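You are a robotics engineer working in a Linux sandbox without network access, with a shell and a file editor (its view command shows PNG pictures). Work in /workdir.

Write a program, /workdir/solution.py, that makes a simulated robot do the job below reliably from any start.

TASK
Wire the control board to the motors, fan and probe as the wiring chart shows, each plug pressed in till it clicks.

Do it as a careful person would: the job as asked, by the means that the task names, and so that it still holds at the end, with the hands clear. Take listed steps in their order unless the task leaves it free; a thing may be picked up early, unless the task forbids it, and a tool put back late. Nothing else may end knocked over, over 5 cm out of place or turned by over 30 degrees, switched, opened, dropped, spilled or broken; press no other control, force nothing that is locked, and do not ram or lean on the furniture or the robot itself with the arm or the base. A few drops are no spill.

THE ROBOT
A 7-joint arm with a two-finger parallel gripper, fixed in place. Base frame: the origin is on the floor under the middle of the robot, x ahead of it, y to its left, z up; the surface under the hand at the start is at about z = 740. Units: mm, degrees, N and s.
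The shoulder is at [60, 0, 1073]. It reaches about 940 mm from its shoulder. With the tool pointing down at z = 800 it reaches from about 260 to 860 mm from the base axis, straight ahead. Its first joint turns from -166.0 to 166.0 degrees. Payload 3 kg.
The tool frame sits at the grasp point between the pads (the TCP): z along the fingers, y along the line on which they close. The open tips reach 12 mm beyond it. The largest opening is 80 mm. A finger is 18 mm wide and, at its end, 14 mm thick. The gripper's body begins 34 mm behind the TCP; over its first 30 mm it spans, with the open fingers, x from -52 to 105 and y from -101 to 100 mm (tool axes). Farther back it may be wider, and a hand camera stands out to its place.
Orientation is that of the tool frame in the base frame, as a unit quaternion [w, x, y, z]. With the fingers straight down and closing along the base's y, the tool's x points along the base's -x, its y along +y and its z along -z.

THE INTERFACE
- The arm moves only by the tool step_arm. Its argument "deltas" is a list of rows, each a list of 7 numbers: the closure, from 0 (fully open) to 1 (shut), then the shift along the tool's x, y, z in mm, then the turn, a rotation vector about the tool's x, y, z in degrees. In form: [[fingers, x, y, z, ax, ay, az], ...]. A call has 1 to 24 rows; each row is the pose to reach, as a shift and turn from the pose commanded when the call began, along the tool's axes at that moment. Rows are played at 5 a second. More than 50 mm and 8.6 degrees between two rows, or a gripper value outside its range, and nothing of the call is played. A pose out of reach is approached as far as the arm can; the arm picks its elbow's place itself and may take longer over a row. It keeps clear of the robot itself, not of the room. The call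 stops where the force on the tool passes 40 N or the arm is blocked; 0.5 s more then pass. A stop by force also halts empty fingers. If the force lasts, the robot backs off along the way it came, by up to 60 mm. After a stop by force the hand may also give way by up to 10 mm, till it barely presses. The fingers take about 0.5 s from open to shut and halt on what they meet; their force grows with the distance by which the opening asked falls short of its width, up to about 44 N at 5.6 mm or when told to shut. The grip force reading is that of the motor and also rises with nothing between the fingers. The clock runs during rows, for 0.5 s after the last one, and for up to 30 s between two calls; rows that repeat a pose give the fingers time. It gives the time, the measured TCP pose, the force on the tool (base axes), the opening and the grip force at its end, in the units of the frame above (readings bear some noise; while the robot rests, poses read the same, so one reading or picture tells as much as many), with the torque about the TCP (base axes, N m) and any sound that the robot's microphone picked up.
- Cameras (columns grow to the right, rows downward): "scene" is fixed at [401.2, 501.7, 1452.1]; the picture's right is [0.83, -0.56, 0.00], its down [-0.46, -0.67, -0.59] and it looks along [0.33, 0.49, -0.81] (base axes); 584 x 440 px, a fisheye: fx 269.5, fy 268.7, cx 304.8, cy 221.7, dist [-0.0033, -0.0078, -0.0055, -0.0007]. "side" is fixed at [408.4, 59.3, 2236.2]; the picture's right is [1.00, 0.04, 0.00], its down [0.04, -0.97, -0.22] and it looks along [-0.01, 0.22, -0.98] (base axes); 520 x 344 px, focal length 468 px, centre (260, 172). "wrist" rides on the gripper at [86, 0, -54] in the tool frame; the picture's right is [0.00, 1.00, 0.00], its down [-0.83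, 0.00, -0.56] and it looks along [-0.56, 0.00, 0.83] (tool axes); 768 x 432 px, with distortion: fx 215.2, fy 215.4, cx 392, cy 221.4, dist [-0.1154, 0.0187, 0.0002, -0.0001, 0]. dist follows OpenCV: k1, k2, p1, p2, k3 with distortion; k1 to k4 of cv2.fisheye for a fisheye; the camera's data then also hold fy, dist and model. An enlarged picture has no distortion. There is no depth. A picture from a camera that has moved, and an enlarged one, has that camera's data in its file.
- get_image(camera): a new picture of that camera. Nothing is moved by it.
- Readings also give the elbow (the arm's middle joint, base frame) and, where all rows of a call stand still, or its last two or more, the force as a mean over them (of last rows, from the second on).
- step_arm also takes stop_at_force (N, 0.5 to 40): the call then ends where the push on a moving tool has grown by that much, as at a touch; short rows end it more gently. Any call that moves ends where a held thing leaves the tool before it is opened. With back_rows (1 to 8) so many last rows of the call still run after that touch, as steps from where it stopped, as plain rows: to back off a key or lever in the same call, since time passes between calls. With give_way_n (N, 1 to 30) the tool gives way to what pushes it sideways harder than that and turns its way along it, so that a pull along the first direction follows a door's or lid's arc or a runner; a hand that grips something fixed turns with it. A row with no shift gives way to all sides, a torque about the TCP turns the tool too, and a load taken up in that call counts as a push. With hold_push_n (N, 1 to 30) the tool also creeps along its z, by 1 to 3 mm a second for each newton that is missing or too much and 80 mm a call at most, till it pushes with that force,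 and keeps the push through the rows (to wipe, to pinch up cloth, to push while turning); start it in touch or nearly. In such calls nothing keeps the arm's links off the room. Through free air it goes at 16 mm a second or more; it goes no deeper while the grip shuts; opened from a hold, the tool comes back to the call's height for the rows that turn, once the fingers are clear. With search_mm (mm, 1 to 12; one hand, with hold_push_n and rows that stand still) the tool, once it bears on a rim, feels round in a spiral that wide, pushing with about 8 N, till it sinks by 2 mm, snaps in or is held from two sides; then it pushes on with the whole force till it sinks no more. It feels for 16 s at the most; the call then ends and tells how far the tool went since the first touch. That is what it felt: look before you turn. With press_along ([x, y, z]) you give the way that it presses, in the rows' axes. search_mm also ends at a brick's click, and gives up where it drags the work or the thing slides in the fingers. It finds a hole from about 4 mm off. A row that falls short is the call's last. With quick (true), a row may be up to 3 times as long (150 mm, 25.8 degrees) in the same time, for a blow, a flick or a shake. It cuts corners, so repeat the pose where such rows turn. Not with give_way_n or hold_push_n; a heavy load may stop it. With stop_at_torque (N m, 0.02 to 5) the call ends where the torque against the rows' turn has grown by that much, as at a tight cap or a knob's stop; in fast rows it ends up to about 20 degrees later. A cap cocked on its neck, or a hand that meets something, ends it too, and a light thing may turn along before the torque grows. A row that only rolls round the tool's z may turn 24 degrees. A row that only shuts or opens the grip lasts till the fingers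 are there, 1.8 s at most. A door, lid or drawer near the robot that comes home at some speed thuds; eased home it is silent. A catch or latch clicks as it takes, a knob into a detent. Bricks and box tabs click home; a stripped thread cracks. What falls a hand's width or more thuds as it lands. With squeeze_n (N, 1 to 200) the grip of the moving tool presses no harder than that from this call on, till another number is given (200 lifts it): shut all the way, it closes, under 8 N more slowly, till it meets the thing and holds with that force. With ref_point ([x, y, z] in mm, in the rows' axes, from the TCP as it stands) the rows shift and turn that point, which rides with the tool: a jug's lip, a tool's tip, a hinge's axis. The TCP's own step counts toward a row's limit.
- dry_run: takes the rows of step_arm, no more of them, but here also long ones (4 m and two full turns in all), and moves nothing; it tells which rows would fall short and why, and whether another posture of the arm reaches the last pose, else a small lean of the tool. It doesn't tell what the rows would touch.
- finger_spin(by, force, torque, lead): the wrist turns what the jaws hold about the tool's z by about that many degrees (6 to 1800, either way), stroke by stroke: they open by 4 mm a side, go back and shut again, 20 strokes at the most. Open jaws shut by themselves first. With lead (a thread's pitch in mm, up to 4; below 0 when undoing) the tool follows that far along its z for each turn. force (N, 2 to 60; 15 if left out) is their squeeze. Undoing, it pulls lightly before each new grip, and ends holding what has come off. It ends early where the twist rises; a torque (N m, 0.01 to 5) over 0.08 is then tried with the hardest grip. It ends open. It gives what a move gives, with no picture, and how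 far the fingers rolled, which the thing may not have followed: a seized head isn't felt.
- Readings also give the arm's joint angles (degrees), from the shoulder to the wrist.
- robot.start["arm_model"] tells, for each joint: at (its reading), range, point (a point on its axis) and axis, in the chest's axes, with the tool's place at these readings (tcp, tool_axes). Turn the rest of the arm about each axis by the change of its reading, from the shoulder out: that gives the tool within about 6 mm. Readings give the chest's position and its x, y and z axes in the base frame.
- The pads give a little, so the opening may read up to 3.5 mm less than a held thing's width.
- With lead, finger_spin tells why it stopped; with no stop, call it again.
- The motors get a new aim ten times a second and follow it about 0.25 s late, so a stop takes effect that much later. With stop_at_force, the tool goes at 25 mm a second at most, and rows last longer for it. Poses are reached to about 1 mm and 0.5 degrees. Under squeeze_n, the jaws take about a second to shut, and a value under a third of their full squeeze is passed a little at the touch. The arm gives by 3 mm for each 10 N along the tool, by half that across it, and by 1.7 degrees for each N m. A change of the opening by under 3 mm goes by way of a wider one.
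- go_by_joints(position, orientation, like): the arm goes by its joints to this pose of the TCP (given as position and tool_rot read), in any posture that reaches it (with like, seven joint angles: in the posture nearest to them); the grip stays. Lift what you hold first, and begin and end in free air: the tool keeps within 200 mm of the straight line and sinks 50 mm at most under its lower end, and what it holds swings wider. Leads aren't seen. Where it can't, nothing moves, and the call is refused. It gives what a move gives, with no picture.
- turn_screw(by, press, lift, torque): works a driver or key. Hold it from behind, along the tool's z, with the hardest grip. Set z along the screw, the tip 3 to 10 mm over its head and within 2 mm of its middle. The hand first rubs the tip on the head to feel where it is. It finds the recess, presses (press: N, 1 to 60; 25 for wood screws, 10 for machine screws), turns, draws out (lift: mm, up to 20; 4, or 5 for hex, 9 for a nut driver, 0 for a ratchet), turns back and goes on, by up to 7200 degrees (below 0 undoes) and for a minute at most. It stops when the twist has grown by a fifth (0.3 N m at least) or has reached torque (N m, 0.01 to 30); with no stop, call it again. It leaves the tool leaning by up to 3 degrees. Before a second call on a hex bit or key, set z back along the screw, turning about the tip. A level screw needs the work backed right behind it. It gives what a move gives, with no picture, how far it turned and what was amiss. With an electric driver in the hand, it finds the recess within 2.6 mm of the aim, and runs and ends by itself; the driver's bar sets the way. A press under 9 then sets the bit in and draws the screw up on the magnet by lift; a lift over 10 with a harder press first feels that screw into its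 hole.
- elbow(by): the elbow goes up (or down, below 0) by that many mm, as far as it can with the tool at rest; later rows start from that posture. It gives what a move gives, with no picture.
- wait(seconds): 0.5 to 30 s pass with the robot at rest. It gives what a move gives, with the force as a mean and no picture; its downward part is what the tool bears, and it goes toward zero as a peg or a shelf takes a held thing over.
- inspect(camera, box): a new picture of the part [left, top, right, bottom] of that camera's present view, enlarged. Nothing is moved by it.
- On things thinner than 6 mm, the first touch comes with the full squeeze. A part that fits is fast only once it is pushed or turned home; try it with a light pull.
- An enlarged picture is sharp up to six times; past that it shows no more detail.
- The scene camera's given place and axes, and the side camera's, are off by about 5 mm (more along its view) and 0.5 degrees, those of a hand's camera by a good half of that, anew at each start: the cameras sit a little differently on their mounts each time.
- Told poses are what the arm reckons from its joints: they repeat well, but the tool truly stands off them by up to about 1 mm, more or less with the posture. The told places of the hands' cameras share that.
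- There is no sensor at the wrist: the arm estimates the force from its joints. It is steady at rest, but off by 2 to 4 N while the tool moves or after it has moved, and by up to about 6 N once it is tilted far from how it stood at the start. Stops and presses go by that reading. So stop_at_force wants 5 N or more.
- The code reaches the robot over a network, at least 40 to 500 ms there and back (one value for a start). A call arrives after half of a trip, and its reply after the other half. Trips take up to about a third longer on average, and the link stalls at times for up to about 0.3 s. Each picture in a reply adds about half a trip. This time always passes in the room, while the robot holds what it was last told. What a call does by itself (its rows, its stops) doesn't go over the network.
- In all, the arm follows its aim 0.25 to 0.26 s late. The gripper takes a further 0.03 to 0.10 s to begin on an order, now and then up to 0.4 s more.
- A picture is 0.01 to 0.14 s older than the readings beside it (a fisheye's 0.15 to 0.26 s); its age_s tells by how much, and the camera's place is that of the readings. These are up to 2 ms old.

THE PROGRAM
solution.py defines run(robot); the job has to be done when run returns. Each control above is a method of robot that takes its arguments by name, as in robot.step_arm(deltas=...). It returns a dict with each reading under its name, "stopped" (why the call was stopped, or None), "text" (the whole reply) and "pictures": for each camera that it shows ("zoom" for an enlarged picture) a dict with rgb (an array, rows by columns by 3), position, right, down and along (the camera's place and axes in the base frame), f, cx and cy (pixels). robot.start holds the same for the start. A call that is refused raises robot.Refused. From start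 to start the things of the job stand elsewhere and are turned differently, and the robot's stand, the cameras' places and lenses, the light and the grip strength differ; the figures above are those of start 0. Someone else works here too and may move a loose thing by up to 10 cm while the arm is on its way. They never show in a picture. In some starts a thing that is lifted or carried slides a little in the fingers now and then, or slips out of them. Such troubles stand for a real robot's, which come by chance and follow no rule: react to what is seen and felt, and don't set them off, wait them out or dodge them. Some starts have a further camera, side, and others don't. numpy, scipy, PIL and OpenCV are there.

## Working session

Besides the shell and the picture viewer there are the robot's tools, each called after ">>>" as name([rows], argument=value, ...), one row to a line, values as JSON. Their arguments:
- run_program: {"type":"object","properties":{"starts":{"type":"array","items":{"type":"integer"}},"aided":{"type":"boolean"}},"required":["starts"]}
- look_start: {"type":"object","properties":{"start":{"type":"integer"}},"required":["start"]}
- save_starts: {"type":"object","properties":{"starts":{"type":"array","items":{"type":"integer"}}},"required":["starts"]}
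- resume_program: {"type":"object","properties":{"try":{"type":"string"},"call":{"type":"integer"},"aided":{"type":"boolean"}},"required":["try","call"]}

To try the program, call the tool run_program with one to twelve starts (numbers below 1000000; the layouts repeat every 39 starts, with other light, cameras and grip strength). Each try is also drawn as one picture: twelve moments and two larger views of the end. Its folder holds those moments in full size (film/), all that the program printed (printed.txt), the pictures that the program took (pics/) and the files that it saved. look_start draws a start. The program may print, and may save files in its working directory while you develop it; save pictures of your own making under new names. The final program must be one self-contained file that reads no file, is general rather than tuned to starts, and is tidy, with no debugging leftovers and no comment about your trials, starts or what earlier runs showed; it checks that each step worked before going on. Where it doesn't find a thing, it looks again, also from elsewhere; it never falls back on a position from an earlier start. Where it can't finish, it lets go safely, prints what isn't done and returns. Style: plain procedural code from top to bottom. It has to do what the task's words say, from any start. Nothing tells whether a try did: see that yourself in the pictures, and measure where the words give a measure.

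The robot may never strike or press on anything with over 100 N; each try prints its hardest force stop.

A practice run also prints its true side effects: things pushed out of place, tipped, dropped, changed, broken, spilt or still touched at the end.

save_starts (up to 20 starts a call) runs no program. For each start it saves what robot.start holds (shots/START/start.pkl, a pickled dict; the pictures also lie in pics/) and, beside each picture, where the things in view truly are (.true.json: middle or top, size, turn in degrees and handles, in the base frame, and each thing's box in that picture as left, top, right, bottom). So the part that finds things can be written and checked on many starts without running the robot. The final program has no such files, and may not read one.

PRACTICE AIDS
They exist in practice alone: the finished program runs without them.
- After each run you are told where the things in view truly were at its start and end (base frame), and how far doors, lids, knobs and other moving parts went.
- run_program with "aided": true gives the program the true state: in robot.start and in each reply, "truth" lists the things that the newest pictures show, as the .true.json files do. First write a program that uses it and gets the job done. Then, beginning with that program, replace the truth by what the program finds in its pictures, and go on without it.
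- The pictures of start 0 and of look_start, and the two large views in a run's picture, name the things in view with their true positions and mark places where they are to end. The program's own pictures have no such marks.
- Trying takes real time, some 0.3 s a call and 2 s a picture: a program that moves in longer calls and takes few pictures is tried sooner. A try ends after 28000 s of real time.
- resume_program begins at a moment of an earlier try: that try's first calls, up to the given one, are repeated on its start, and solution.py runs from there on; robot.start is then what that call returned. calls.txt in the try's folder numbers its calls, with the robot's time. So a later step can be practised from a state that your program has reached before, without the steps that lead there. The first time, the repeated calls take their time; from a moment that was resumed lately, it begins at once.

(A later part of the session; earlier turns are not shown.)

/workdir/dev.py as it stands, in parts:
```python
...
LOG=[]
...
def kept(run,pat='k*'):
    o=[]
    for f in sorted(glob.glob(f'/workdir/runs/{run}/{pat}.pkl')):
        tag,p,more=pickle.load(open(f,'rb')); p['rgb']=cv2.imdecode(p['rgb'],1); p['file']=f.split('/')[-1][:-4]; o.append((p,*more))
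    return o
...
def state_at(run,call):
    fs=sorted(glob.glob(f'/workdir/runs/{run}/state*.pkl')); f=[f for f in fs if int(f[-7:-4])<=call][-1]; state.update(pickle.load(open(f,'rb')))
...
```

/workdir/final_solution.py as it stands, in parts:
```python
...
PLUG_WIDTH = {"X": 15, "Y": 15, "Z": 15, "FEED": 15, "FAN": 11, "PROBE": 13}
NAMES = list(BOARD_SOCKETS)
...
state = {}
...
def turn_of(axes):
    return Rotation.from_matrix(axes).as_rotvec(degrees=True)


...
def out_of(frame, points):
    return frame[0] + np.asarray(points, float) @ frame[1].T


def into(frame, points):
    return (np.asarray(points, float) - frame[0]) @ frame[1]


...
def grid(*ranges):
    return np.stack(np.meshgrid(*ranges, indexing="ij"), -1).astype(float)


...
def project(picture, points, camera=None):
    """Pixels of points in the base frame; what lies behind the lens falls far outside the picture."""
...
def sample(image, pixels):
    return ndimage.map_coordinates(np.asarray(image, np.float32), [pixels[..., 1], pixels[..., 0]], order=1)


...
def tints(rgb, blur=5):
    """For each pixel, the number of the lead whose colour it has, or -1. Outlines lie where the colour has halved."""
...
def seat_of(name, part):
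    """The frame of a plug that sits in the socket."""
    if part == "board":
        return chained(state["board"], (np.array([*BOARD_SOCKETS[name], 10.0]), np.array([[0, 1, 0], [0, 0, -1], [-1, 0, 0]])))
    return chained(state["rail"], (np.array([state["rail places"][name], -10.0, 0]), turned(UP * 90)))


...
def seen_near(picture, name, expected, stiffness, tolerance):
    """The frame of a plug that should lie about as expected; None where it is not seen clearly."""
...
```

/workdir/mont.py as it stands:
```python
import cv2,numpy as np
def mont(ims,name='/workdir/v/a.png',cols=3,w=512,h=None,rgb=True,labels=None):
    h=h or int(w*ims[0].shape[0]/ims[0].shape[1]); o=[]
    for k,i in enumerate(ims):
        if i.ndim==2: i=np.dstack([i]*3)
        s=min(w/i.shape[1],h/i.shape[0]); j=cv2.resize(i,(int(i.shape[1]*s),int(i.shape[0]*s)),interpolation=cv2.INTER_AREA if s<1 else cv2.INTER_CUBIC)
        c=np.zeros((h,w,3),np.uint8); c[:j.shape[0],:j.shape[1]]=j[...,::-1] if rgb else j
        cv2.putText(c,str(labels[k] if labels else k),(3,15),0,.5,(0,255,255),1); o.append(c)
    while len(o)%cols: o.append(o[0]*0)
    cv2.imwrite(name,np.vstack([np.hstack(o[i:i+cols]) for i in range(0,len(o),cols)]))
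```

View /workdir/v/a.png

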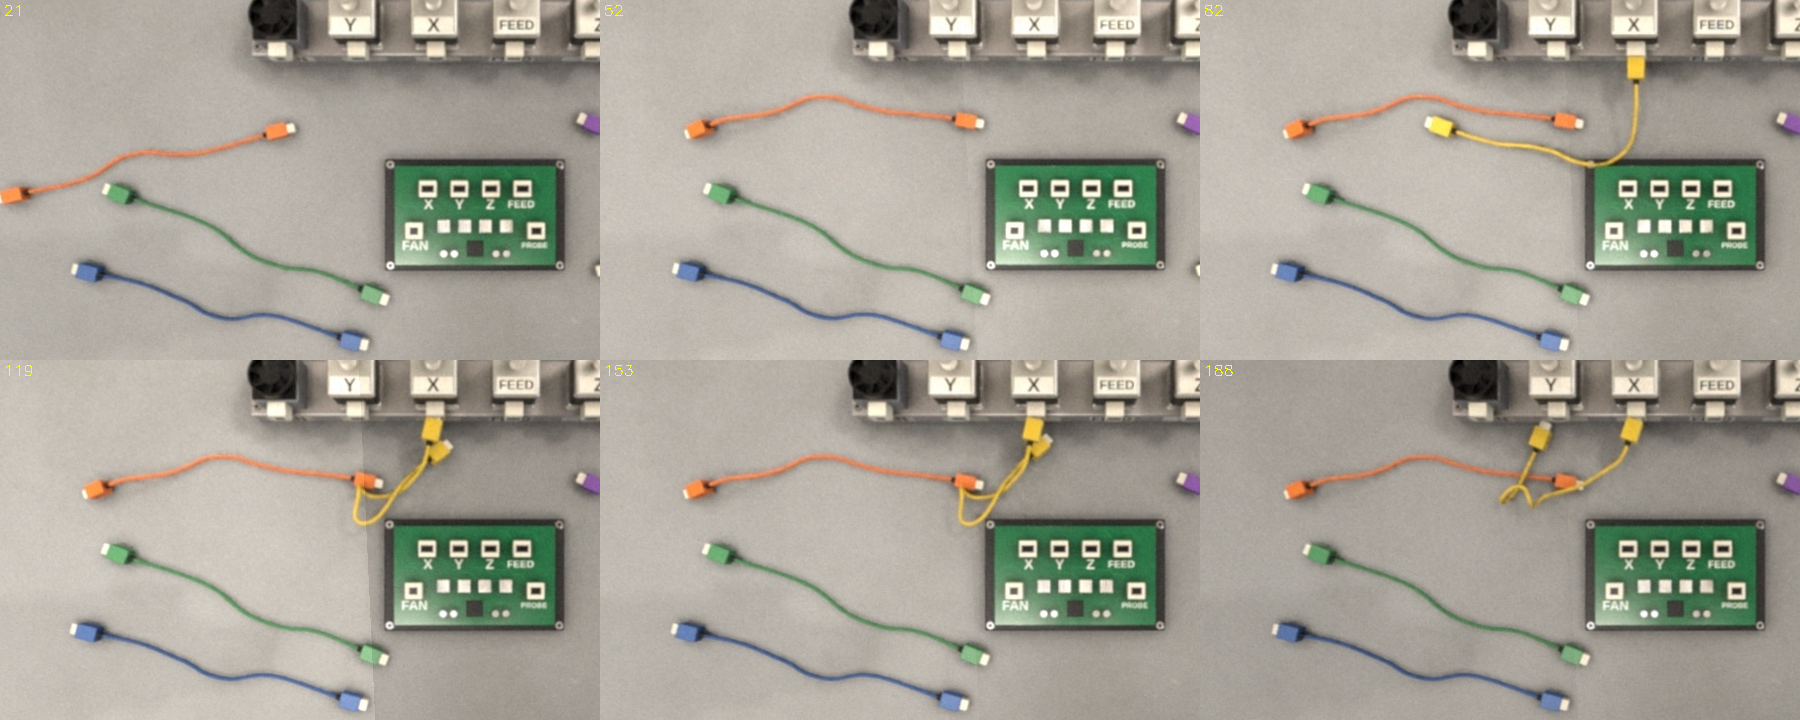

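```bash
cd /workdir && cat > t65.py <<'EOF'
import glob,re,numpy as np,collections
num=lambda s:[float(x) for x in re.findall(r'-?\d+\.?\d*',s)]
R=collections.defaultdict(list)
for f in sorted(glob.glob('runs/0[345]*/dbg.txt')):
    L=open(f).read().split('\n'); name=None
    for i,l in enumerate(L):
        if ' PICK ' in l: name=l.split()[3]
        if ' LAY ' in l:
            a=num(l.split('LAY')[1]); j=next((j for j in range(i,len(L)) if ' PICK ' in L[j]),None)
            if j and f'PICK {name} board' in L[j]:
                v=num(L[j].split('board')[1])
                if len(v)==4: R[{'X':'in','FEED':'in','Y':'mid','Z':'mid'}.get(name,'out'),int(a[0]//8*8)].append((v[3]>0,v[1]-a[2],abs(v[2])-(180-1.35*a[0])))
for k in sorted(R):
    v=np.array(R[k]); print(k,len(v),'bad',int((1-v[:,0]).sum()),'dy %.0f±%.0f dh %.0f±%.0f'%(v[:,1].mean(),v[:,1].std(),v[:,2].mean(),v[:,2].std()))
# big wrist turns while holding a tethered lead
for f in sorted(glob.glob('runs/05*/dbg.txt')):
    L=open(f).read().split('\n')
    for i,l in enumerate(L):
        if 'LAYDOWN' in l:
            q=[]
            for x in L[i:i+12]:
                m=re.search(r' w ([\d.]+) (\[.*?\])',x)
                if m:
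                    if q and float(m[1])>w+2: break
                    w=float(m[1]); q.append(num(m[2]))
            q=np.array(q)
            if len(q)>1 and np.abs(np.diff(q[:,6])).max()>170: print(f[5:17],l,w,q[:,6])
EOF
python t65.py
```

```text
('in', 40) 38 bad 3 dy 12±21 dh -7±13
('in', 48) 26 bad 3 dy 0±13 dh -7±7
('in', 56) 31 bad 7 dy 10±18 dh -10±16
('in', 64) 31 bad 0 dy 3±19 dh -7±6
('in', 72) 10 bad 3 dy -1±16 dh -6±4
('mid', 16) 1 bad 0 dy -2±0 dh -3±0
('mid', 24) 1 bad 0 dy 11±0 dh -12±0
('mid', 32) 12 bad 1 dy 14±31 dh -3±13
('mid', 40) 97 bad 3 dy 13±20 dh -10±9
('mid', 48) 10 bad 0 dy 3±4 dh -4±3
('mid', 56) 8 bad 0 dy 12±11 dh -10±3
('mid', 64) 8 bad 0 dy 16±8 dh -11±2
('mid', 72) 2 bad 1 dy 16±6 dh -14±4
('out', 40) 127 bad 0 dy 9±14 dh -13±7
050_start421 [870 1378.4] LAYDOWN X 1.9 [-170. -167.   87.   90.   94.   97.   99.]
052_start433 [553 831.5] LAYDOWN X 2.5 [   8.   85. -187. -181.]
052_start436 [186 284.0] LAYDOWN PROBE 12.1 [ 87. 110. -79. -78. -82. -85. -86.]
053_start439 [63 102.0] LAYDOWN PROBE 12.0 [-196. -201. -201. -201. -203.   76.   67.   72.]
054_start436 [498 706.9] LAYDOWN PROBE 12.1 [ 87. 110. -79. -78. -82. -85. -86.]
058_start461 [97 196.4] LAYDOWN X 2.5 [-194. -202.  112.   92.   92.]
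058_start461 [167 337.5] LAYDOWN X 2.2 [ -23.   72. -191. -188.]
058_start464 [163 261.7] LAYDOWN FEED 2.3 [  82.   75.  -98.  -97. -103. -108. -111.]
```

```bash
cd /workdir && cat > t66.py <<'EOF'
from dev import *
from multiprocessing import Pool
def job(run):
    K=kept(run,'k*check'); o=[]
    for k in range(0,len(K)-3,4):
        if [x[1] for x in K[k:k+4]]!=['board','board','rail','rail']: continue
        c=int(K[k][0]['file'][1:].split('_')[0])
        try: state_at(run,c)
        except Exception: continue
        for n in NAMES:
            if (n,'rail') not in state['plugged']: continue
            seat=seat_of(n,'rail'); r=[]
            for p,_ in K[k+2:k+4]:
                t=tints(p['rgb']); face=5
                sh=lambda m,a,b:sample(m,project(p,out_of(seat,grid(a,b,[face])))).mean()
                if sh(t==NAMES.index(n),range(-9,2),range(-4,5))<0.3: break
                cor=min(sh(t>=0,(5,6,7),s*np.linspace(1.5,PLUG_WIDTH[n]/2-2,4)) for s in (-1,1))
                f=seen_near(p,n,seat,[1e-4,1e-4,1,1e3,1e3,1e-4],0.45)
                r.append([cor]+([*into(seat,f[0])[:2],turn_of(seat[1].T@f[1])[2],LOG[-1][2]] if f else [np.nan]*4))
            if len(r)==2: o.append((run,c,n,np.array(r)))
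    return o
runs=[r.split('/')[-1] for r in sorted(glob.glob('runs/05[348]*')+glob.glob('runs/04[019]*'))]
R=sum(Pool(6).map(job,runs),[]); A=np.array([r[3] for r in R]); print(A.shape,'nan',np.isnan(A[:,:,1]).sum())
print(np.nanpercentile(A.reshape(-1,5),[0.5,5,50,95,99.5],axis=0))
for r in R:
    if np.nanmax(np.abs(r[3][:,3]),initial=0)>5 or r[3][:,0].min()<0.8: print(r[:3],r[3].T.round(1).tolist())
EOF
time python t66.py 2>&1 | cut -c1-150 | tail -50
```

```text
 [  1.     0.73  -0.18  -0.15   0.26]
 [  1.     1.91   0.98   3.01   0.4 ]
 [  1.     3.27   3.07   6.3    0.44]]
('040_start170', 404, 'PROBE') [[1.0, 1.0], [1.2, 1.6], [0.3, -0.3], [-7.3, -2.2], [0.4, 0.1]]
('040_start211', 559, 'PROBE') [[1.0, 0.4], [0.9, 0.9], [-0.2, -0.3], [0.0, -2.4], [0.4, 0.4]]
('040_start278', 434, 'Y') [[1.0, 0.8], [1.1, -1.4], [-0.3, -2.2], [0.1, 4.4], [0.4, 0.4]]
('040_start278', 434, 'FAN') [[1.0, 0.8], [0.6, 0.2], [-0.1, -1.1], [0.4, -1.3], [0.2, 0.2]]
('041_start242', 434, 'PROBE') [[1.0, 1.0], [0.3, 0.6], [-0.0, -0.1], [-5.9, -3.4], [0.4, 0.2]]
('041_start269', 445, 'PROBE') [[0.7, 1.0], [0.7, 1.0], [1.6, 0.2], [0.3, -0.5], [0.3, 0.3]]
('041_start272', 415, 'PROBE') [[0.8, 1.0], [1.6, 1.0], [1.5, 0.1], [0.1, -2.6], [0.2, 0.3]]
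('049_start409', 320, 'X') [[1.0, 1.0], [1.1, 0.4], [-0.7, -0.9], [-5.9, -0.0], [0.4, 0.2]]
('049_start409', 580, 'X') [[1.0, 1.0], [1.1, 0.7], [-0.1, -1.2], [-6.1, -0.0], [0.4, 0.3]]
('049_start409', 580, 'FAN') [[1.0, 0.5], [0.5, 0.4], [0.2, -2.4], [0.6, 1.1], [0.3, 0.3]]
('049_start421', 293, 'Y') [[1.0, 0.8], [0.6, 0.1], [-0.4, -1.5], [0.7, -1.1], [0.4, 0.3]]
('049_start421', 530, 'Y') [[1.0, 0.8], [1.1, -0.3], [-0.1, -1.6], [-0.2, -0.3], [0.3, 0.2]]
('049_start421', 530, 'Z') [[1.0, 1.0], [-1.3, -1.8], [-3.3, -2.5], [7.9, 4.4], [0.3, 0.3]]
('049_start421', 562, 'Z') [[1.0, 0.9], [-1.4, -1.9], [-3.0, -2.1], [6.4, 5.6], [0.3, 0.2]]
('049_start421', 736, 'Z') [[1.0, 1.0], [-1.6, -1.8], [0.4, 1.1], [-6.9, -6.3], [0.3, 0.2]]
('049_start421', 736, 'FAN') [[1.0, 0.5], [nan, -0.4], [nan, -2.1], [nan, 0.7], [nan, 0.3]]
('053_start428', 111, 'FEED') [[1.0, 1.0], [-0.1, -0.2], [-1.8, -1.4], [6.1, 6.9], [0.2, 0.3]]
('053_start428', 209, 'FEED') [[1.0, 1.0], [0.1, -0.2], [-1.8, -1.3], [5.6, 5.8], [0.2, 0.3]]
('053_start428', 240, 'FEED') [[1.0, 1.0], [-0.1, -0.0], [-1.7, -1.2], [6.0, 6.3], [0.2, 0.3]]
('053_start428', 343, 'FEED') [[1.0, 1.0], [-0.2, -0.0], [-1.3, -1.0], [6.9, 5.3], [0.2, 0.3]]
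('053_start428', 374, 'FEED') [[1.0, 1.0], [-0.0, -0.2], [-1.5, -1.2], [5.3, 4.2], [0.2, 0.3]]
('053_start428', 478, 'FEED') [[1.0, 1.0], [-0.1, -0.1], [-1.6, -1.2], [5.3, 4.4], [0.3, 0.4]]
('053_start428', 509, 'FEED') [[1.0, 1.0], [0.2, -0.2], [-1.6, -0.9], [5.5, 6.5], [0.2, 0.3]]
('053_start428', 602, 'FEED') [[1.0, 1.0], [0.1, -0.2], [-1.5, -1.3], [5.3, 6.1], [0.3, 0.3]]
('053_start428', 633, 'FEED') [[1.0, 1.0], [0.0, 0.0], [-1.5, -0.9], [5.4, 5.3], [0.3, 0.3]]
('053_start428', 664, 'FEED') [[1.0, 1.0], [0.1, -0.1], [-1.6, -1.0], [5.8, 5.4], [0.3, 0.3]]
('053_start428', 695, 'FEED') [[1.0, 1.0], [0.0, 0.2], [-1.7, -1.2], [6.1, 6.4], [0.3, 0.3]]
('053_start428', 732, 'FEED') [[1.0, 1.0], [-0.1, -0.3], [-1.6, -1.4], [5.0, 5.9], [0.2, 0.3]]
('053_start430', 318, 'X') [[1.0, 1.0], [0.9, 0.3], [0.8, 0.9], [-5.6, -5.5], [0.3, 0.2]]
('053_start430', 414, 'X') [[1.0, 1.0], [0.8, 0.2], [0.5, 1.1], [-5.3, -2.9], [0.2, 0.2]]
('053_start430', 449, 'X') [[1.0, 1.0], [0.5, 0.5], [0.5, 0.0], [-5.1, -3.4], [0.3, 0.2]]
('053_start439', 415, 'FEED') [[1.0, 1.0], [0.8, 0.6], [-1.9, -0.4], [5.2, 4.4], [0.2, 0.3]]
('053_start439', 470, 'FEED') [[1.0, 1.0], [0.7, -0.5], [-1.1, -0.4], [4.9, 6.3], [0.2, 0.3]]
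('053_start439', 672, 'Z') [[1.0, 1.0], [0.6, 0.4], [-1.6, -1.6], [7.0, 3.0], [0.2, 0.2]]
('053_start439', 847, 'Z') [[1.0, 1.0], [0.8, 0.2], [-1.8, -0.6], [5.6, 2.4], [0.2, 0.2]]
('053_start442', 598, 'FAN') [[1.0, 1.0], [0.4, 0.5], [0.8, 1.7], [5.3, -0.3], [0.3, 0.3]]
('054_start428', 246, 'X') [[1.0, 1.0], [0.7, 0.1], [0.7, 1.5], [-7.4, -6.4], [0.2, 0.2]]
('054_start428', 553, 'X') [[1.0, 1.0], [0.5, 0.1], [0.6, 1.2], [-5.7, -4.9], [0.2, 0.1]]
('054_start442', 780, 'FEED') [[1.0, 1.0], [0.4, 0.6], [-0.8, 0.6], [1.2, 5.1], [0.2, 0.3]]
('058_start458', 320, 'Y') [[1.0, 1.0], [-0.2, 0.3], [1.7, 2.1], [-3.4, -6.4], [0.4, 0.3]]
('058_start458', 498, 'Y') [[1.0, 1.0], [-0.3, -0.2], [1.6, 1.7], [-3.0, -5.0], [0.4, 0.3]]
('058_start461', 110, 'X') [[0.9, 1.0], [-0.8, -0.5], [2.9, 3.3], [-15.4, -14.7], [0.2, 0.2]]
('058_start461', 144, 'X') [[1.0, 1.0], [-0.3, -0.5], [2.6, 3.4], [-13.7, -14.1], [0.2, 0.2]]
('058_start461', 179, 'X') [[0.7, 0.8], [-0.8, -0.7], [4.2, 4.9], [-20.0, -20.3], [0.2, 0.2]]
('058_start461', 312, 'X') [[0.7, 0.9], [-1.3, -1.1], [3.3, 3.9], [-15.9, -15.8], [0.2, 0.2]]
('058_start461', 580, 'X') [[0.8, 0.9], [-1.3, -1.2], [3.0, 3.6], [-15.6, -15.3], [0.2, 0.2]]
('058_start463', 484, 'FAN') [[1.0, 0.5], [-0.5, -0.3], [-0.4, -2.1], [1.2, -1.0], [0.3, 0.3]]
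real	2m23.991s
user	4m27.036s
sys	0m12.014s
```

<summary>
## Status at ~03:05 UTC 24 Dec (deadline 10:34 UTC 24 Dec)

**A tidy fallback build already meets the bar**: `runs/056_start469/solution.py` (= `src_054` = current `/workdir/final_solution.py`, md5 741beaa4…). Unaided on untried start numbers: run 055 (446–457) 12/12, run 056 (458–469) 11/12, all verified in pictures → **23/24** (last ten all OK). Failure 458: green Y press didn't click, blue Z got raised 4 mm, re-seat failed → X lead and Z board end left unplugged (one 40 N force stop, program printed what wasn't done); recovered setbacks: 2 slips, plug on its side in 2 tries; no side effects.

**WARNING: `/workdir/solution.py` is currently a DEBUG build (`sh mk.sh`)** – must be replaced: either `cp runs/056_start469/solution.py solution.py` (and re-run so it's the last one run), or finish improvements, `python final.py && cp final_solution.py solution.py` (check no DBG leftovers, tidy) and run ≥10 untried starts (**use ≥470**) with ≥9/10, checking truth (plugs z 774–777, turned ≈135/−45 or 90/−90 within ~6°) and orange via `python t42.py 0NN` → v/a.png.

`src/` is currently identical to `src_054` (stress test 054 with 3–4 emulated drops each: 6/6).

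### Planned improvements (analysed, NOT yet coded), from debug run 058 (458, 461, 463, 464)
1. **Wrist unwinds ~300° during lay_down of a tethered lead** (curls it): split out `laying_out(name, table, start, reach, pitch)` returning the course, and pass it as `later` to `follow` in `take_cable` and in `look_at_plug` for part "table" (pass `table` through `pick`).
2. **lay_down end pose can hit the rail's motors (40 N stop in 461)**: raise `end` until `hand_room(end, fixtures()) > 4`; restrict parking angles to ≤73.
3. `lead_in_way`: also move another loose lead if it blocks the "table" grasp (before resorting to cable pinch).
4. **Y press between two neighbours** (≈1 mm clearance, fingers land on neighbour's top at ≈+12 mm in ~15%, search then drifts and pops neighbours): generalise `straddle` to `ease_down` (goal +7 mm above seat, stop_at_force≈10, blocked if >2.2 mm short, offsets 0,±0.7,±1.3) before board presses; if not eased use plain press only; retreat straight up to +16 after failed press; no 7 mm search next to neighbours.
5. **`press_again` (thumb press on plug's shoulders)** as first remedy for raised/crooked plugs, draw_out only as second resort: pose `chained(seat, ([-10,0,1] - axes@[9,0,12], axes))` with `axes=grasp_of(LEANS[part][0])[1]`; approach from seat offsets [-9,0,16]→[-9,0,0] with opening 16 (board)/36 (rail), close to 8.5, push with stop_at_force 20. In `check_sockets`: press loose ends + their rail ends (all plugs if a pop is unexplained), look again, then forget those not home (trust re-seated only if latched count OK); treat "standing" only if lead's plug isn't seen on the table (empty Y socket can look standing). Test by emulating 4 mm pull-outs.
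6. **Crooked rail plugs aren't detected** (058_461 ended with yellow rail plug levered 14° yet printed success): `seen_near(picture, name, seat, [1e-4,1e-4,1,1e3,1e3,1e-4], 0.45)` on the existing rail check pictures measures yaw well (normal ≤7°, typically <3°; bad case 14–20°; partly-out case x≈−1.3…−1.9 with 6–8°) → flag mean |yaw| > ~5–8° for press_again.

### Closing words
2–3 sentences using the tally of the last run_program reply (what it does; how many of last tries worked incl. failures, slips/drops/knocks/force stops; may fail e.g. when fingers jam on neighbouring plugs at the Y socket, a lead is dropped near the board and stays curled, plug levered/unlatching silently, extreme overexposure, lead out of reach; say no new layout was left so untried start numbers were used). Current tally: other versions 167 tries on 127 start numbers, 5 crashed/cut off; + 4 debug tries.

```bash
cd /workdir && cp runs/056_start469/solution.py solution.py && md5sum solution.py final_solution.py && wc -l src/*.py && cat mk.sh && cat ed.py && cat final.py
```

```text
741beaa4741122ee8a89247430f56df2  solution.py
741beaa4741122ee8a89247430f56df2  final_solution.py
  393 src/a_base.py
  191 src/b_survey.py
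  183 src/c_leads.py
  110 src/c_mchart.py
  695 src/d_work.py
   31 src/dbg.py
    5 src/devrun.py
 1608 total
cd /workdir; cat src/a_base.py src/dbg.py src/[b-z]_*.py $1 src/devrun.py > solution.py; python -c "import solution"
def sub(f,a,b):
    f='/workdir/src/'+{'a':'a_base','b':'b_survey','c':'c_leads','d':'d_work'}.get(f,f)+'.py'
    s=open(f).read(); assert s.count(a)==1,(a,s.count(a)); open(f,'w').write(s.replace(a,b))

def span(f,a,b,new):
    f='/workdir/src/'+{'a':'a_base','b':'b_survey','c':'c_leads','d':'d_work'}.get(f,f)+'.py'
    s=open(f).read(); i=s.index(a); j=s.index(b,i+1); open(f,'w').write(s[:i]+new+s[j:])
import glob,re
text=''.join(open(f).read() for f in sorted(glob.glob('/workdir/src/[a-z]_*.py')))
lines=[l for l in text.split('\n') if 'DBG' not in l]
open('/workdir/final_solution.py','w').write('\n'.join(lines).rstrip()+'\n')
```

```bash
cd /workdir && cat src/d_work.py | head -420
```

```text
# ---------------------------------------------------------------- planning a grasp

def fixtures():
    """Points on the board with its plugs, on the rail with its devices, and on the chart."""
    board = [grid(np.linspace(-83, 83, 25), np.linspace(-85, 27, 17), [-9]),
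             grid(np.linspace(-68, 68, 18), np.linspace(-68, 8, 10), [2])]
    board += [grid([-7, 0, 7], [-5, 5], [12, 22]) + [*BOARD_SOCKETS[name], 0]
              for name, part in state["plugged"] if part == "board"]
    rail = [grid(np.linspace(-215, 215, 70), [8, 20, 35, 50, 60], [-16, 4, 24]), grid(np.linspace(-190, 190, 62), [0], [-6, 7]),
            grid(np.linspace(-190, 190, 62), [24, 34, 44], [37, 50])]
    chart = [grid(np.linspace(-222, 222, 38), np.arange(0, 320, 12), [10])]
    return np.vstack([out_of(state[part], points.reshape(-1, 3))
                      for part, grids in (("board", board), ("rail", rail), ("chart", chart)) for points in grids])


def box_gap(boxes, points):
    """The least distance from the points to boxes given as (low corner, high corner)."""
    boxes = np.array(boxes, float)[:, :, None]
    return length(np.maximum(boxes[:, 0] - points, points - boxes[:, 1]).clip(0)).min(initial=99)


def hand_room(pose, obstacles):
    """How far the hand, fingers aside, keeps from the table and the obstacles."""
    corners = np.array([grid(*np.transpose(box)) for box in HAND_BOXES])
    return min(box_gap(HAND_BOXES, into(pose, obstacles)), out_of(pose, corners)[..., 2].min() - state["table"])


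def finger_room(pose, obstacles, width, opening):
    """How far the fingers keep from the obstacles while they close from the opening on a thing of that width."""
    points = into(pose, obstacles)
    points[:, 1] = np.abs(points[:, 1])
    return box_gap([((-9, width / 2, -8), (9, opening / 2 + 14, 12)),
                    ((-11, width / 2, -34), (11, opening / 2 + 26, -8))], points)


def grasp_of(lean):
    """The tool in the plug's frame: leaning back over the cable, with the camera on the nose's side."""
    axes = tool_axes(180, -lean)
    return np.array([8.3 - (axes @ [9, 0, 12])[0], 0, -4.0 - (axes @ [-9, 0, 12])[2]]), axes


def lying(plug):
    """The plug's frame once it lies flat on the table."""
    return np.r_[plug[0][:2], state["table"] + 5], turned(UP * bearing(plug[1][:, 0]))


def grasp_pose(plug, lean):
    return chained(lying(plug), grasp_of(lean))


def seat_of(name, part):
    """The frame of a plug that sits in the socket."""
    if part == "board":
        return chained(state["board"], (np.array([*BOARD_SOCKETS[name], 10.0]), np.array([[0, 1, 0], [0, 0, -1], [-1, 0, 0]])))
    return chained(state["rail"], (np.array([state["rail places"][name], -10.0, 0]), turned(UP * 90)))


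def clutter_around(plug, name, table):
    """The map's points without the plug itself and the start of its cable."""
    x, y, _ = np.abs(into(plug, table["points"]) + [9, 0, 0]).T
    return table["tops"][(x > 31) | (y > PLUG_WIDTH[name] / 2 + 5) | (table["tint"] != NAMES.index(name))]


def misses_at(name, place):
    """The leans of the hand with which the lead was missed at this place."""
    return [lean for missed, lean in state["misses"][name] if length(missed - place) < 15]


def grasp_options(name, part, table):
    """The ways to grip a plug of the lead for that part (or for the table), as (cost, lean, opening, plug)."""
    width, options = PLUG_WIDTH[name], []
    for plug in rough_plugs(table, name):
        clutter, misses = clutter_around(plug, name, table), misses_at(name, plug[0])
        obstacles = np.vstack([fixtures(), clutter])
        for rank, lean in enumerate(LEANS[part]):
            pose = grasp_pose(plug, lean)
            goal = pose if part == "table" else chained(seat_of(name, part), grasp_of(lean))
            room = hand_room(pose, obstacles)
            plays = [play for play in (10, 7, 4, 0) if finger_room(pose, obstacles, width, width + play) > 0.5]
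            if room > 1 and plays and len(misses) < 2:
                awkward = max(strain(pose), strain(shifted(pose, UP * 70))) + strain(goal)
                cramped = 10 / room + 10 / (hand_room(goal, clutter) + 1) + (10 - plays[0]) ** 2 / 8
                if awkward < 25:
                    cost = rank + 2 * awkward + cramped + 20 * len(misses) + 5 * (lean in misses)
                    options.append((cost, lean, width + max(plays[0], 3), plug))
    return options


def side_of(name):
    return np.sign(state["rail places"][name])


def parked(name, angle):
    """Where the free plug comes to rest when its lead is laid out from the rail at this angle."""
    place = seat_of(name, "rail")[0] + toward(ahead() + 180 + side_of(name) * 0.88 * angle) * min(258, 298 - 1.1 * angle)
    return lying((place, turned(UP * (ahead() + 180 + side_of(name) * 1.35 * angle))))


def parking(name, table):
    """The angle at which to lay the lead out from the rail so that its free plug can be gripped: (score, angle).
    Angles at which it has been laid down in vain count for less."""
    others = table["points"][table["tint"] != NAMES.index(name)]
    angles, scores = np.arange(10, 80, 3), []
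    for angle in angles:
        plug = parked(name, angle)
        free = box_gap([((-25, 0, -20), (15, 0, 20))], into(plug, others)) - 24
        strays = [chained(plug, ([0, aside, 0], turned(UP * turn))) for aside, turn in ((-22, 0), (22, 0), (0, -15), (0, 15))]
        blocked = sum(hand_room(grasp_pose(stray, LEANS["board"][1]), fixtures()) < 2 for stray in strays)
        tried = sum(abs(angle - earlier) < 10 for earlier in state["parkings"][name])
        scores.append(min(free, 30, into(state["board"], plug[0])[1] + 130) - 10 * blocked - 20 * tried - abs(angle - 45) / 10)
    scores = ndimage.uniform_filter1d(scores, 3)
    return scores.max(), angles[scores.argmax()]


# ---------------------------------------------------------------- handling a plug

def holding(plug):
    """The tool pose that puts the held plug at this frame."""
    return chained(plug, inverse(state["hold"]))


def edgewise():
    """Whether the plug is held by its broad faces."""
    return abs(state["hold"][1][1, 1]) < 0.5


def heading_of(pose):
    return bearing(pose[1][:, 1]) - 90


def front_row_taken():
    return any(part == "board" and BOARD_SOCKETS[name][1] for name, part in state["plugged"])


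def board_route(name, start):
    """Tool poses from the grip to just before the board's socket. They keep the cable slack, and come in low
    from the robot's side so that the fingers push other cables away from the mouth."""
    seated = holding(seat_of(name, "board"))
    offset = [side_of(name) * 25, -15, 32] if BOARD_SOCKETS[name][1] else [0, -14, 75] if front_row_taken() else [0, -42, 32]
    entry = shifted(seated, state["board"][1] @ offset)
    raised = shifted(start, UP * 60 + unit((seat_of(name, "rail")[0] - start[0]) * [1, 1, 0]) * 35)
    squared = between(raised, entry, 0.4)[0] + UP * 18, tool_axes(heading_of(seated), -30)
    return [raised, between(raised, squared, 0.5)] + [between(squared, entry, share) for share in np.linspace(0, 1, 4)]


def seen_near(picture, name, expected, stiffness, tolerance):
    """The frame of a plug that should lie about as expected; None where it is not seen clearly."""
    try:
        misfit, plug = fit_plug([plug_sight(picture, name, expected[0])], PLUG_WIDTH[name], [expected], np.array(stiffness))
    except Trouble:
        return None
    DBG("near", name, misfit, into(expected, plug[0]), turn_of(expected[1].T @ plug[1]))
    return None if misfit > tolerance or apart(expected, plug, 12, 40) else plug


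def seen_hold(robot, name):
    """The held plug's frame in the tool's, as the camera sees it, or None. One view does not tell its distance."""
    if edgewise():
        return None
    expected = chained(tool_pose(), state["hold"])
    picture = photo(robot, around(out_of(expected, [2, 0, 0]), 19))
    DBGKEEP("hold", picture, name, expected)
    plug = seen_near(picture, name, expected, [1e-4, 1e-2, 1e-4, 1e3, 1e-3, 0.1], 0.35)
    if not plug:
        return None
    lens = camera_of(picture)[0]
    place = lens + unit(plug[0] - lens) * length(expected[0] - lens)
    state["midline"] = into(tool_pose(), place)[1]
    return chained(inverse(tool_pose()), (place, plug[1]))


def reach_down(robot, pose, opening):
    """Bring the open fingers down to the pose, gently at the end."""
    state["closure"] = 1 - opening / 80
    if glide(robot, [shifted(pose, UP * 16)], 20):
        glide(robot, [pose], 4, stop_at_force=9)
    if apart(pose, tool_pose(), 3, 3):
        raise Trouble("something is in the fingers' way")


def grips(robot, width):
    """Shut the fingers. True where they hold something of that width."""
    set_fingers(robot, 0)
    return abs(held_width() - width) < 0.55


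def flatten(robot, plug, pose, opening):
    """Pinch the upper part of a tilted plug lightly, and press it flat on the table."""
    set_fingers(robot, opening)
    reach_down(robot, shifted(pose, UP * max(plug[0][2] - state["table"] - 2, 4)), opening)
    set_fingers(robot, 0, 5)
    if held_width() < 5:
        set_fingers(robot, opening)
    glide(robot, [pose], 1)


def take_hold(name, reach):
    """From now on the grip is watched. The reach is the length of lead between the fingers and its far end."""
    pitch = -min(np.degrees(np.arcsin(tool_pose()[1][2, 0])), 40)
    state["held"] = {"name": name, "width": held_width(), "reach": reach, "pitch": pitch}


def confirm_hold(robot, name, tolerance):
    """Check by sight how the gripped plug sits between the fingers."""
    state["seen hold"] = seen_hold(robot, name) or state["hold"]
    slid = into(state["hold"], state["seen hold"][0])[0]
    if apart(state["hold"], state["seen hold"], [tolerance, 5, 7], 15):
        raise Trouble("the plug sits badly between the fingers")
    if abs(slid) > 2:
        state["hold"] = chained(state["hold"], ([slid, 0, 0], np.eye(3)))
    take_hold(name, 255)


def look_at_plug(robot, name, part, lean, rough):
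    """The plug's frame, from two close views."""
    plug, sights = rough, []
    for height, aside, back in ((110, 85, lean - 15), (55, 0, 0)):
        pose = grasp_pose(plug, lean)
        later = [pose] + (board_route(name, pose) + [holding(seat_of(name, part))] if part == "board" else [])
        above = shifted(pose, UP * (height + max(plug[0][2] - rough[0][2], 0)) - rough[1][:, 0] * back)
        inward = pose[1][:, 1] * aside * np.sign(pose[1][:, 1] @ (state["board"][0] * 0.8 - pose[0]))
        follow(robot, [shifted(above, inward if strain(shifted(above, inward)) < 10 else -inward)], later)
        sights.append(plug_sight(photo(robot, around(plug[0], 42)), name, plug[0]))
        DBGKEEP("look", sights[-1]["picture"], name, plug)
        misfit, plug = plug_pose(sights, PLUG_WIDTH[name])
        DBG("plug", misfit, into(state["board"], plug[0]), wrapped(bearing(plug[1][:, 0]) - ahead()))
        if len(sights) == 1 and misfit > 0.25:
            plug = between(plug, rough, 0.5)[0], rough[1]
        if length((plug[0] - rough[0])[:2]) > 20 or plug[1][:, 0] @ rough[1][:, 0] < 0.5:
            raise Trouble("the plug does not lie as the map showed")
    if misfit > 0.5:
        raise Trouble("the plug was not made out")
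    return plug


def pick(robot, name, part, options):
    """Grip a plug in the best of the ways: across its width, or edgewise if it lies on its side."""
    _, lean, opening, rough = min(options, key=lambda option: option[0])
    state["misses"][name].append((rough[0], lean))
    state["hold"], width = inverse(grasp_of(lean)), PLUG_WIDTH[name]
    plug = look_at_plug(robot, name, part, lean, rough)
    middle, axes = lying(plug)
    pose = shifted(grasp_pose(plug, lean), axes[:, 0] * (-5 if abs(plug[1][2, 1]) > 0.6 else 0))
    tilted, roll = apart(lying(plug), plug, 3.5, 8), 0
    if not tilted:
        reach_down(robot, pose, opening)
    if tilted or not grips(robot, width):
        flatten(robot, plug, pose, opening)
        DBG("FLATTEN", name, plug[0][2] - state["table"], np.degrees([np.arcsin(plug[1][2, 0]), np.arctan2(plug[1][2, 1], plug[1][2, 2])]), held_width())
        if grips(robot, PLUG_THICKNESS - 0.3):
            middle[2], roll = state["table"] + width / 2, 90 * np.sign(BOARD_SOCKETS[name][0])
        elif not grips(robot, width):
            raise Trouble("the plug is not squarely between the fingers")
    if roll and part == "rail":
        state["sideways"][name] += 1
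        raise Trouble("the plug lies on its side")
    state["hold"] = into(tool_pose(), middle) * [1, 0, 1], state["hold"][1] @ turned([roll, 0, 0])
    confirm_hold(robot, name, 5)
    state["misses"][name] = []


def outstretched(place, heading, pitch):
    """A tool pose with the fingers swung away from the robot where that helps it reach: far out and high up."""
    swing = np.clip((length(place[:2]) + place[2] - TABLE_Z - 750) / 8, 0, 20)
    return place, turned(toward(bearing(place) - 90) * swing) @ tool_axes(heading, pitch)


def hoist(height):
    """The tool pose, above the table's middle, that lets the held lead hang free."""
    x, y, _ = into(state["board"], tool_pose()[0])
    place = out_of(state["board"], [np.clip(x, -270, 270), np.clip(y, -30, 20), height - BOARD_MOUTH_Z])
    return outstretched(place, heading_of(tool_pose()), -10)


def laying_course(name, angle, height):
    """Tool poses that set the hanging end of the lead down and lay the cable from there to above the rail's socket."""
    seat = seat_of(name, "rail")
    landing = seat[0] - toward(ahead() + side_of(name) * angle) * 245
    swivel = min(side_of(name) * angle, wrapped(bearing(landing - state["chest"]) - ahead()))
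    first, last = landing + toward(ahead() + swivel) * 45, out_of(seat, [-14, 0, 0])
    course = [holding((np.r_[(first + (last - first) * share)[:2], state["table"] + high],
                       turned(UP * (ahead() + swivel * (1 - share)))))
              for share, high in ((0, height), (0, 272), (0.24, 240), (0.56, 195), (1, 106))]
    return [(pose[0], tool_axes(heading_of(pose), -20)) for pose in course[:-1]] + course[-1:]


def carry_to_rail(robot, name, table):
    """Lift the whole lead, lay it out toward a free place, and bring the held plug before its socket."""
    seat, angle = seat_of(name, "rail"), parking(name, table)[1]
    glide_freely(robot, [shifted(tool_pose(), UP * 70)], 20)
    height = 400 if into(state["board"], tool_pose()[0])[0] * side_of(name) < 100 else 320
    before = holding(shifted(seat, -seat[1][:, 0] * 12))
    DBG("LAY", angle, into(state["board"], parked(name, angle)[0]))
    course = [hoist(height), *laying_course(name, angle, height)]
    if (name, "board") in state["plugged"]:
        course = [(seat_of(name, "board")[0] + UP * 140, course[-1][1]), course[-1]]
    follow(robot, course, [before])
    glide_freely(robot, [before], 15)


def line_up(robot, name):
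    """Allow in the hold for how far the plugs beside the socket are seen to stand aside."""
    seats = {other: seat_of(other, part) for other, part in state["plugged"]
             if length(seat_of(other, part)[0] - seat_of(name, "board")[0]) < 35}
    if seats and not edgewise():
        picture = photo(robot, [around(seat[0], 22) for seat in seats.values()])
        DBGKEEP("line", picture, *list(seats.items())[0])
        seen = {other: seen_near(picture, other, seat, [1e-4, 1e-4, 1, 1e3, 1e3, 1], 0.6) for other, seat in seats.items()}
        asides = [into(seats[other], plug[0])[1] for other, plug in seen.items() if plug]
        if asides:
            aside = np.mean(asides) + state["midline"]
            DBG("LINE", aside)
            state["hold"] = chained(state["hold"], ([0, np.clip(aside, -0.4, 0.4) - aside, 0], np.eye(3)))


def come_over_socket(robot, name):
    """Slide the fingers in from the robot's side, between the plugs on the board, to just above the socket."""
    glide_freely(robot, [shifted(holding(seat_of(name, "board")), UP * 13 - toward(ahead()) * 14)], 10)
    line_up(robot, name)
    above = shifted(holding(seat_of(name, "board")), UP * 12)
    glide_freely(robot, [shifted(above, -toward(ahead()) * 13), above], 7)


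def carry_to_board(robot, name):
    """Bring the held plug above its socket on the board."""
    route, seated = board_route(name, tool_pose()), holding(seat_of(name, "board"))
    state["parkings"][name] = []
    glide_freely(robot, [shifted(tool_pose(), UP * 25), route[0]], 20)
    follow(robot, route[1:], [seated])
    glide_freely(robot, [at_level(route[-1], seated[0][2] + 13)], 10)
    come_over_socket(robot, name)


def straddle(robot, pose):
    """Lower the barely open fingers on both sides of a plug; where they land on it, try again a little aside."""
    for aside in (0, 0.8, -0.8, 1.6, -1.6):
        goal = shifted(pose, pose[1][:, 1] * aside)
        glide(robot, [shifted(goal, UP * 11)], 6)
        glide(robot, [goal], 2, stop_at_force=12)
        if not apart(goal, tool_pose(), 3.5, 3):
            return
    raise Trouble("the fingers found no room beside the plug")


def draw_out(robot, name, part, gap):
    """Grip a plug that stands in its socket, short of home by about the gap, and draw it out."""
    plug, width = chained(seat_of(name, part), ([-gap, 0, 0], np.eye(3))), PLUG_WIDTH[name]
    lean = min(LEANS[part], key=lambda lean: strain(chained(plug, grasp_of(lean))) + lean / 10)
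    state["misses"][name].append((plug[0], lean))
    state["hold"] = inverse(grasp_of(lean))
    follow(robot, [shifted(holding(plug), UP * 80 + plug[1][:, 2] * 14)], [holding(plug)])
    if part == "rail":
        reach_down(robot, holding(plug), width + 8)
    else:
        set_fingers(robot, width + (6 if BOARD_SOCKETS[name][1] else 1.4))
        come_over_socket(robot, name)
        straddle(robot, holding(plug))
    state["hold"] = inverse(grasp_of(lean))
    if not grips(robot, width):
        raise Trouble("the plug is not squarely between the fingers")
    take_hold(name, 255)
    state["plugged"].discard((name, part))
    state["misses"][name], state["sideways"][name] = [], 0
    glide(robot, [shifted(tool_pose(), plug[1][:, 0] * -15)], 3)
    confirm_hold(robot, name, 8)


def press_home(robot, name, part):
    """Feel the held plug into the socket and press it in. True once it has clicked."""
    seat = seat_of(name, part)
    way = seat[1][:, 0]
    for force, search in PRESSES:
        seen = seen_hold(robot, name)
        if seen and length(seen[0] - state["seen hold"][0]) > 1.5:
            state["hold"] = shifted(state["hold"], (seen[0] - state["seen hold"][0]) * [1, 0, 1])
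            DBG("SLID", seen[0] - state["seen hold"][0])
            state["seen hold"] = seen
            if hand_room(holding(seat), fixtures()) < 1:
                return False
        before = shifted(holding(seat), -way * 10)
        glide(robot, [before], 10)
        if search:
            note(robot.step_arm(deltas=[[1, 0, 0, 0, 0, 0, 0]] * 6, press_along=(way @ tool_pose()[1]).tolist(),
                                hold_push_n=force, search_mm=search))
        else:
            glide(robot, [shifted(before, way * 20)], 1, stop_at_force=force)
        DBG("PRESS", name, part, (tool_pose()[0] - holding(seat)[0]) @ seat[1], latched(), state["reply"].get("heard", ""))
        if "snap" in state["reply"].get("heard", ""):
            return True
        glide(robot, [shifted(tool_pose(), way * ((before[0] - tool_pose()[0]) @ way - 2))], 4)
    return False


def press_flush(robot, name, part):
    """Let the latched plug straighten in a light grip, and press it once more."""
    seat = seat_of(name, part)
    set_fingers(robot, 0, 1)
    astray = (holding(seat)[0] - tool_pose()[0]) @ seat[1][:, 2]
    if abs(astray) > 2:
        glide(robot, [shifted(tool_pose(), seat[1] @ [-1, 0, astray])], 2)
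    set_fingers(robot, 0)
    glide(robot, [shifted(tool_pose(), seat[1][:, 0] * 9)], 1, stop_at_force=16)
    DBG("FLUSH", name, part, (tool_pose()[0] - holding(seat)[0]) @ seat[1], latched(), state["reply"].get("heard", ""))


def let_go(robot):
    """Release what the fingers hold and raise the hand. Between plugs they have no room to open, and slide off first."""
    state["held"], width = None, held_width()
    beside = [into(tool_pose(), seat_of(*end)[0]) for end in state["plugged"]]
    if width > 9 and any(abs(place[1]) > 20 and length(place) < 40 for place in beside):
        clear = shifted(tool_pose(), UP * (18 if front_row_taken() else 3) - toward(ahead()) * 18)
        if not glide(robot, [tool_pose()] * 5 + [clear], 2.5, squeeze_n=1):
            glide(robot, [clear], 2.5)
    set_fingers(robot, np.clip(width + 4, 13, 80))
    pose = tool_pose()
    glide(robot, [shifted(pose, UP * 30 - pose[1][:, 2] * 10)], 13)
    if width < 9:
        set_fingers(robot, 40)
    elif edgewise():
        # The cable arches over a finger, which has to come out from under it before the hand rises.
```

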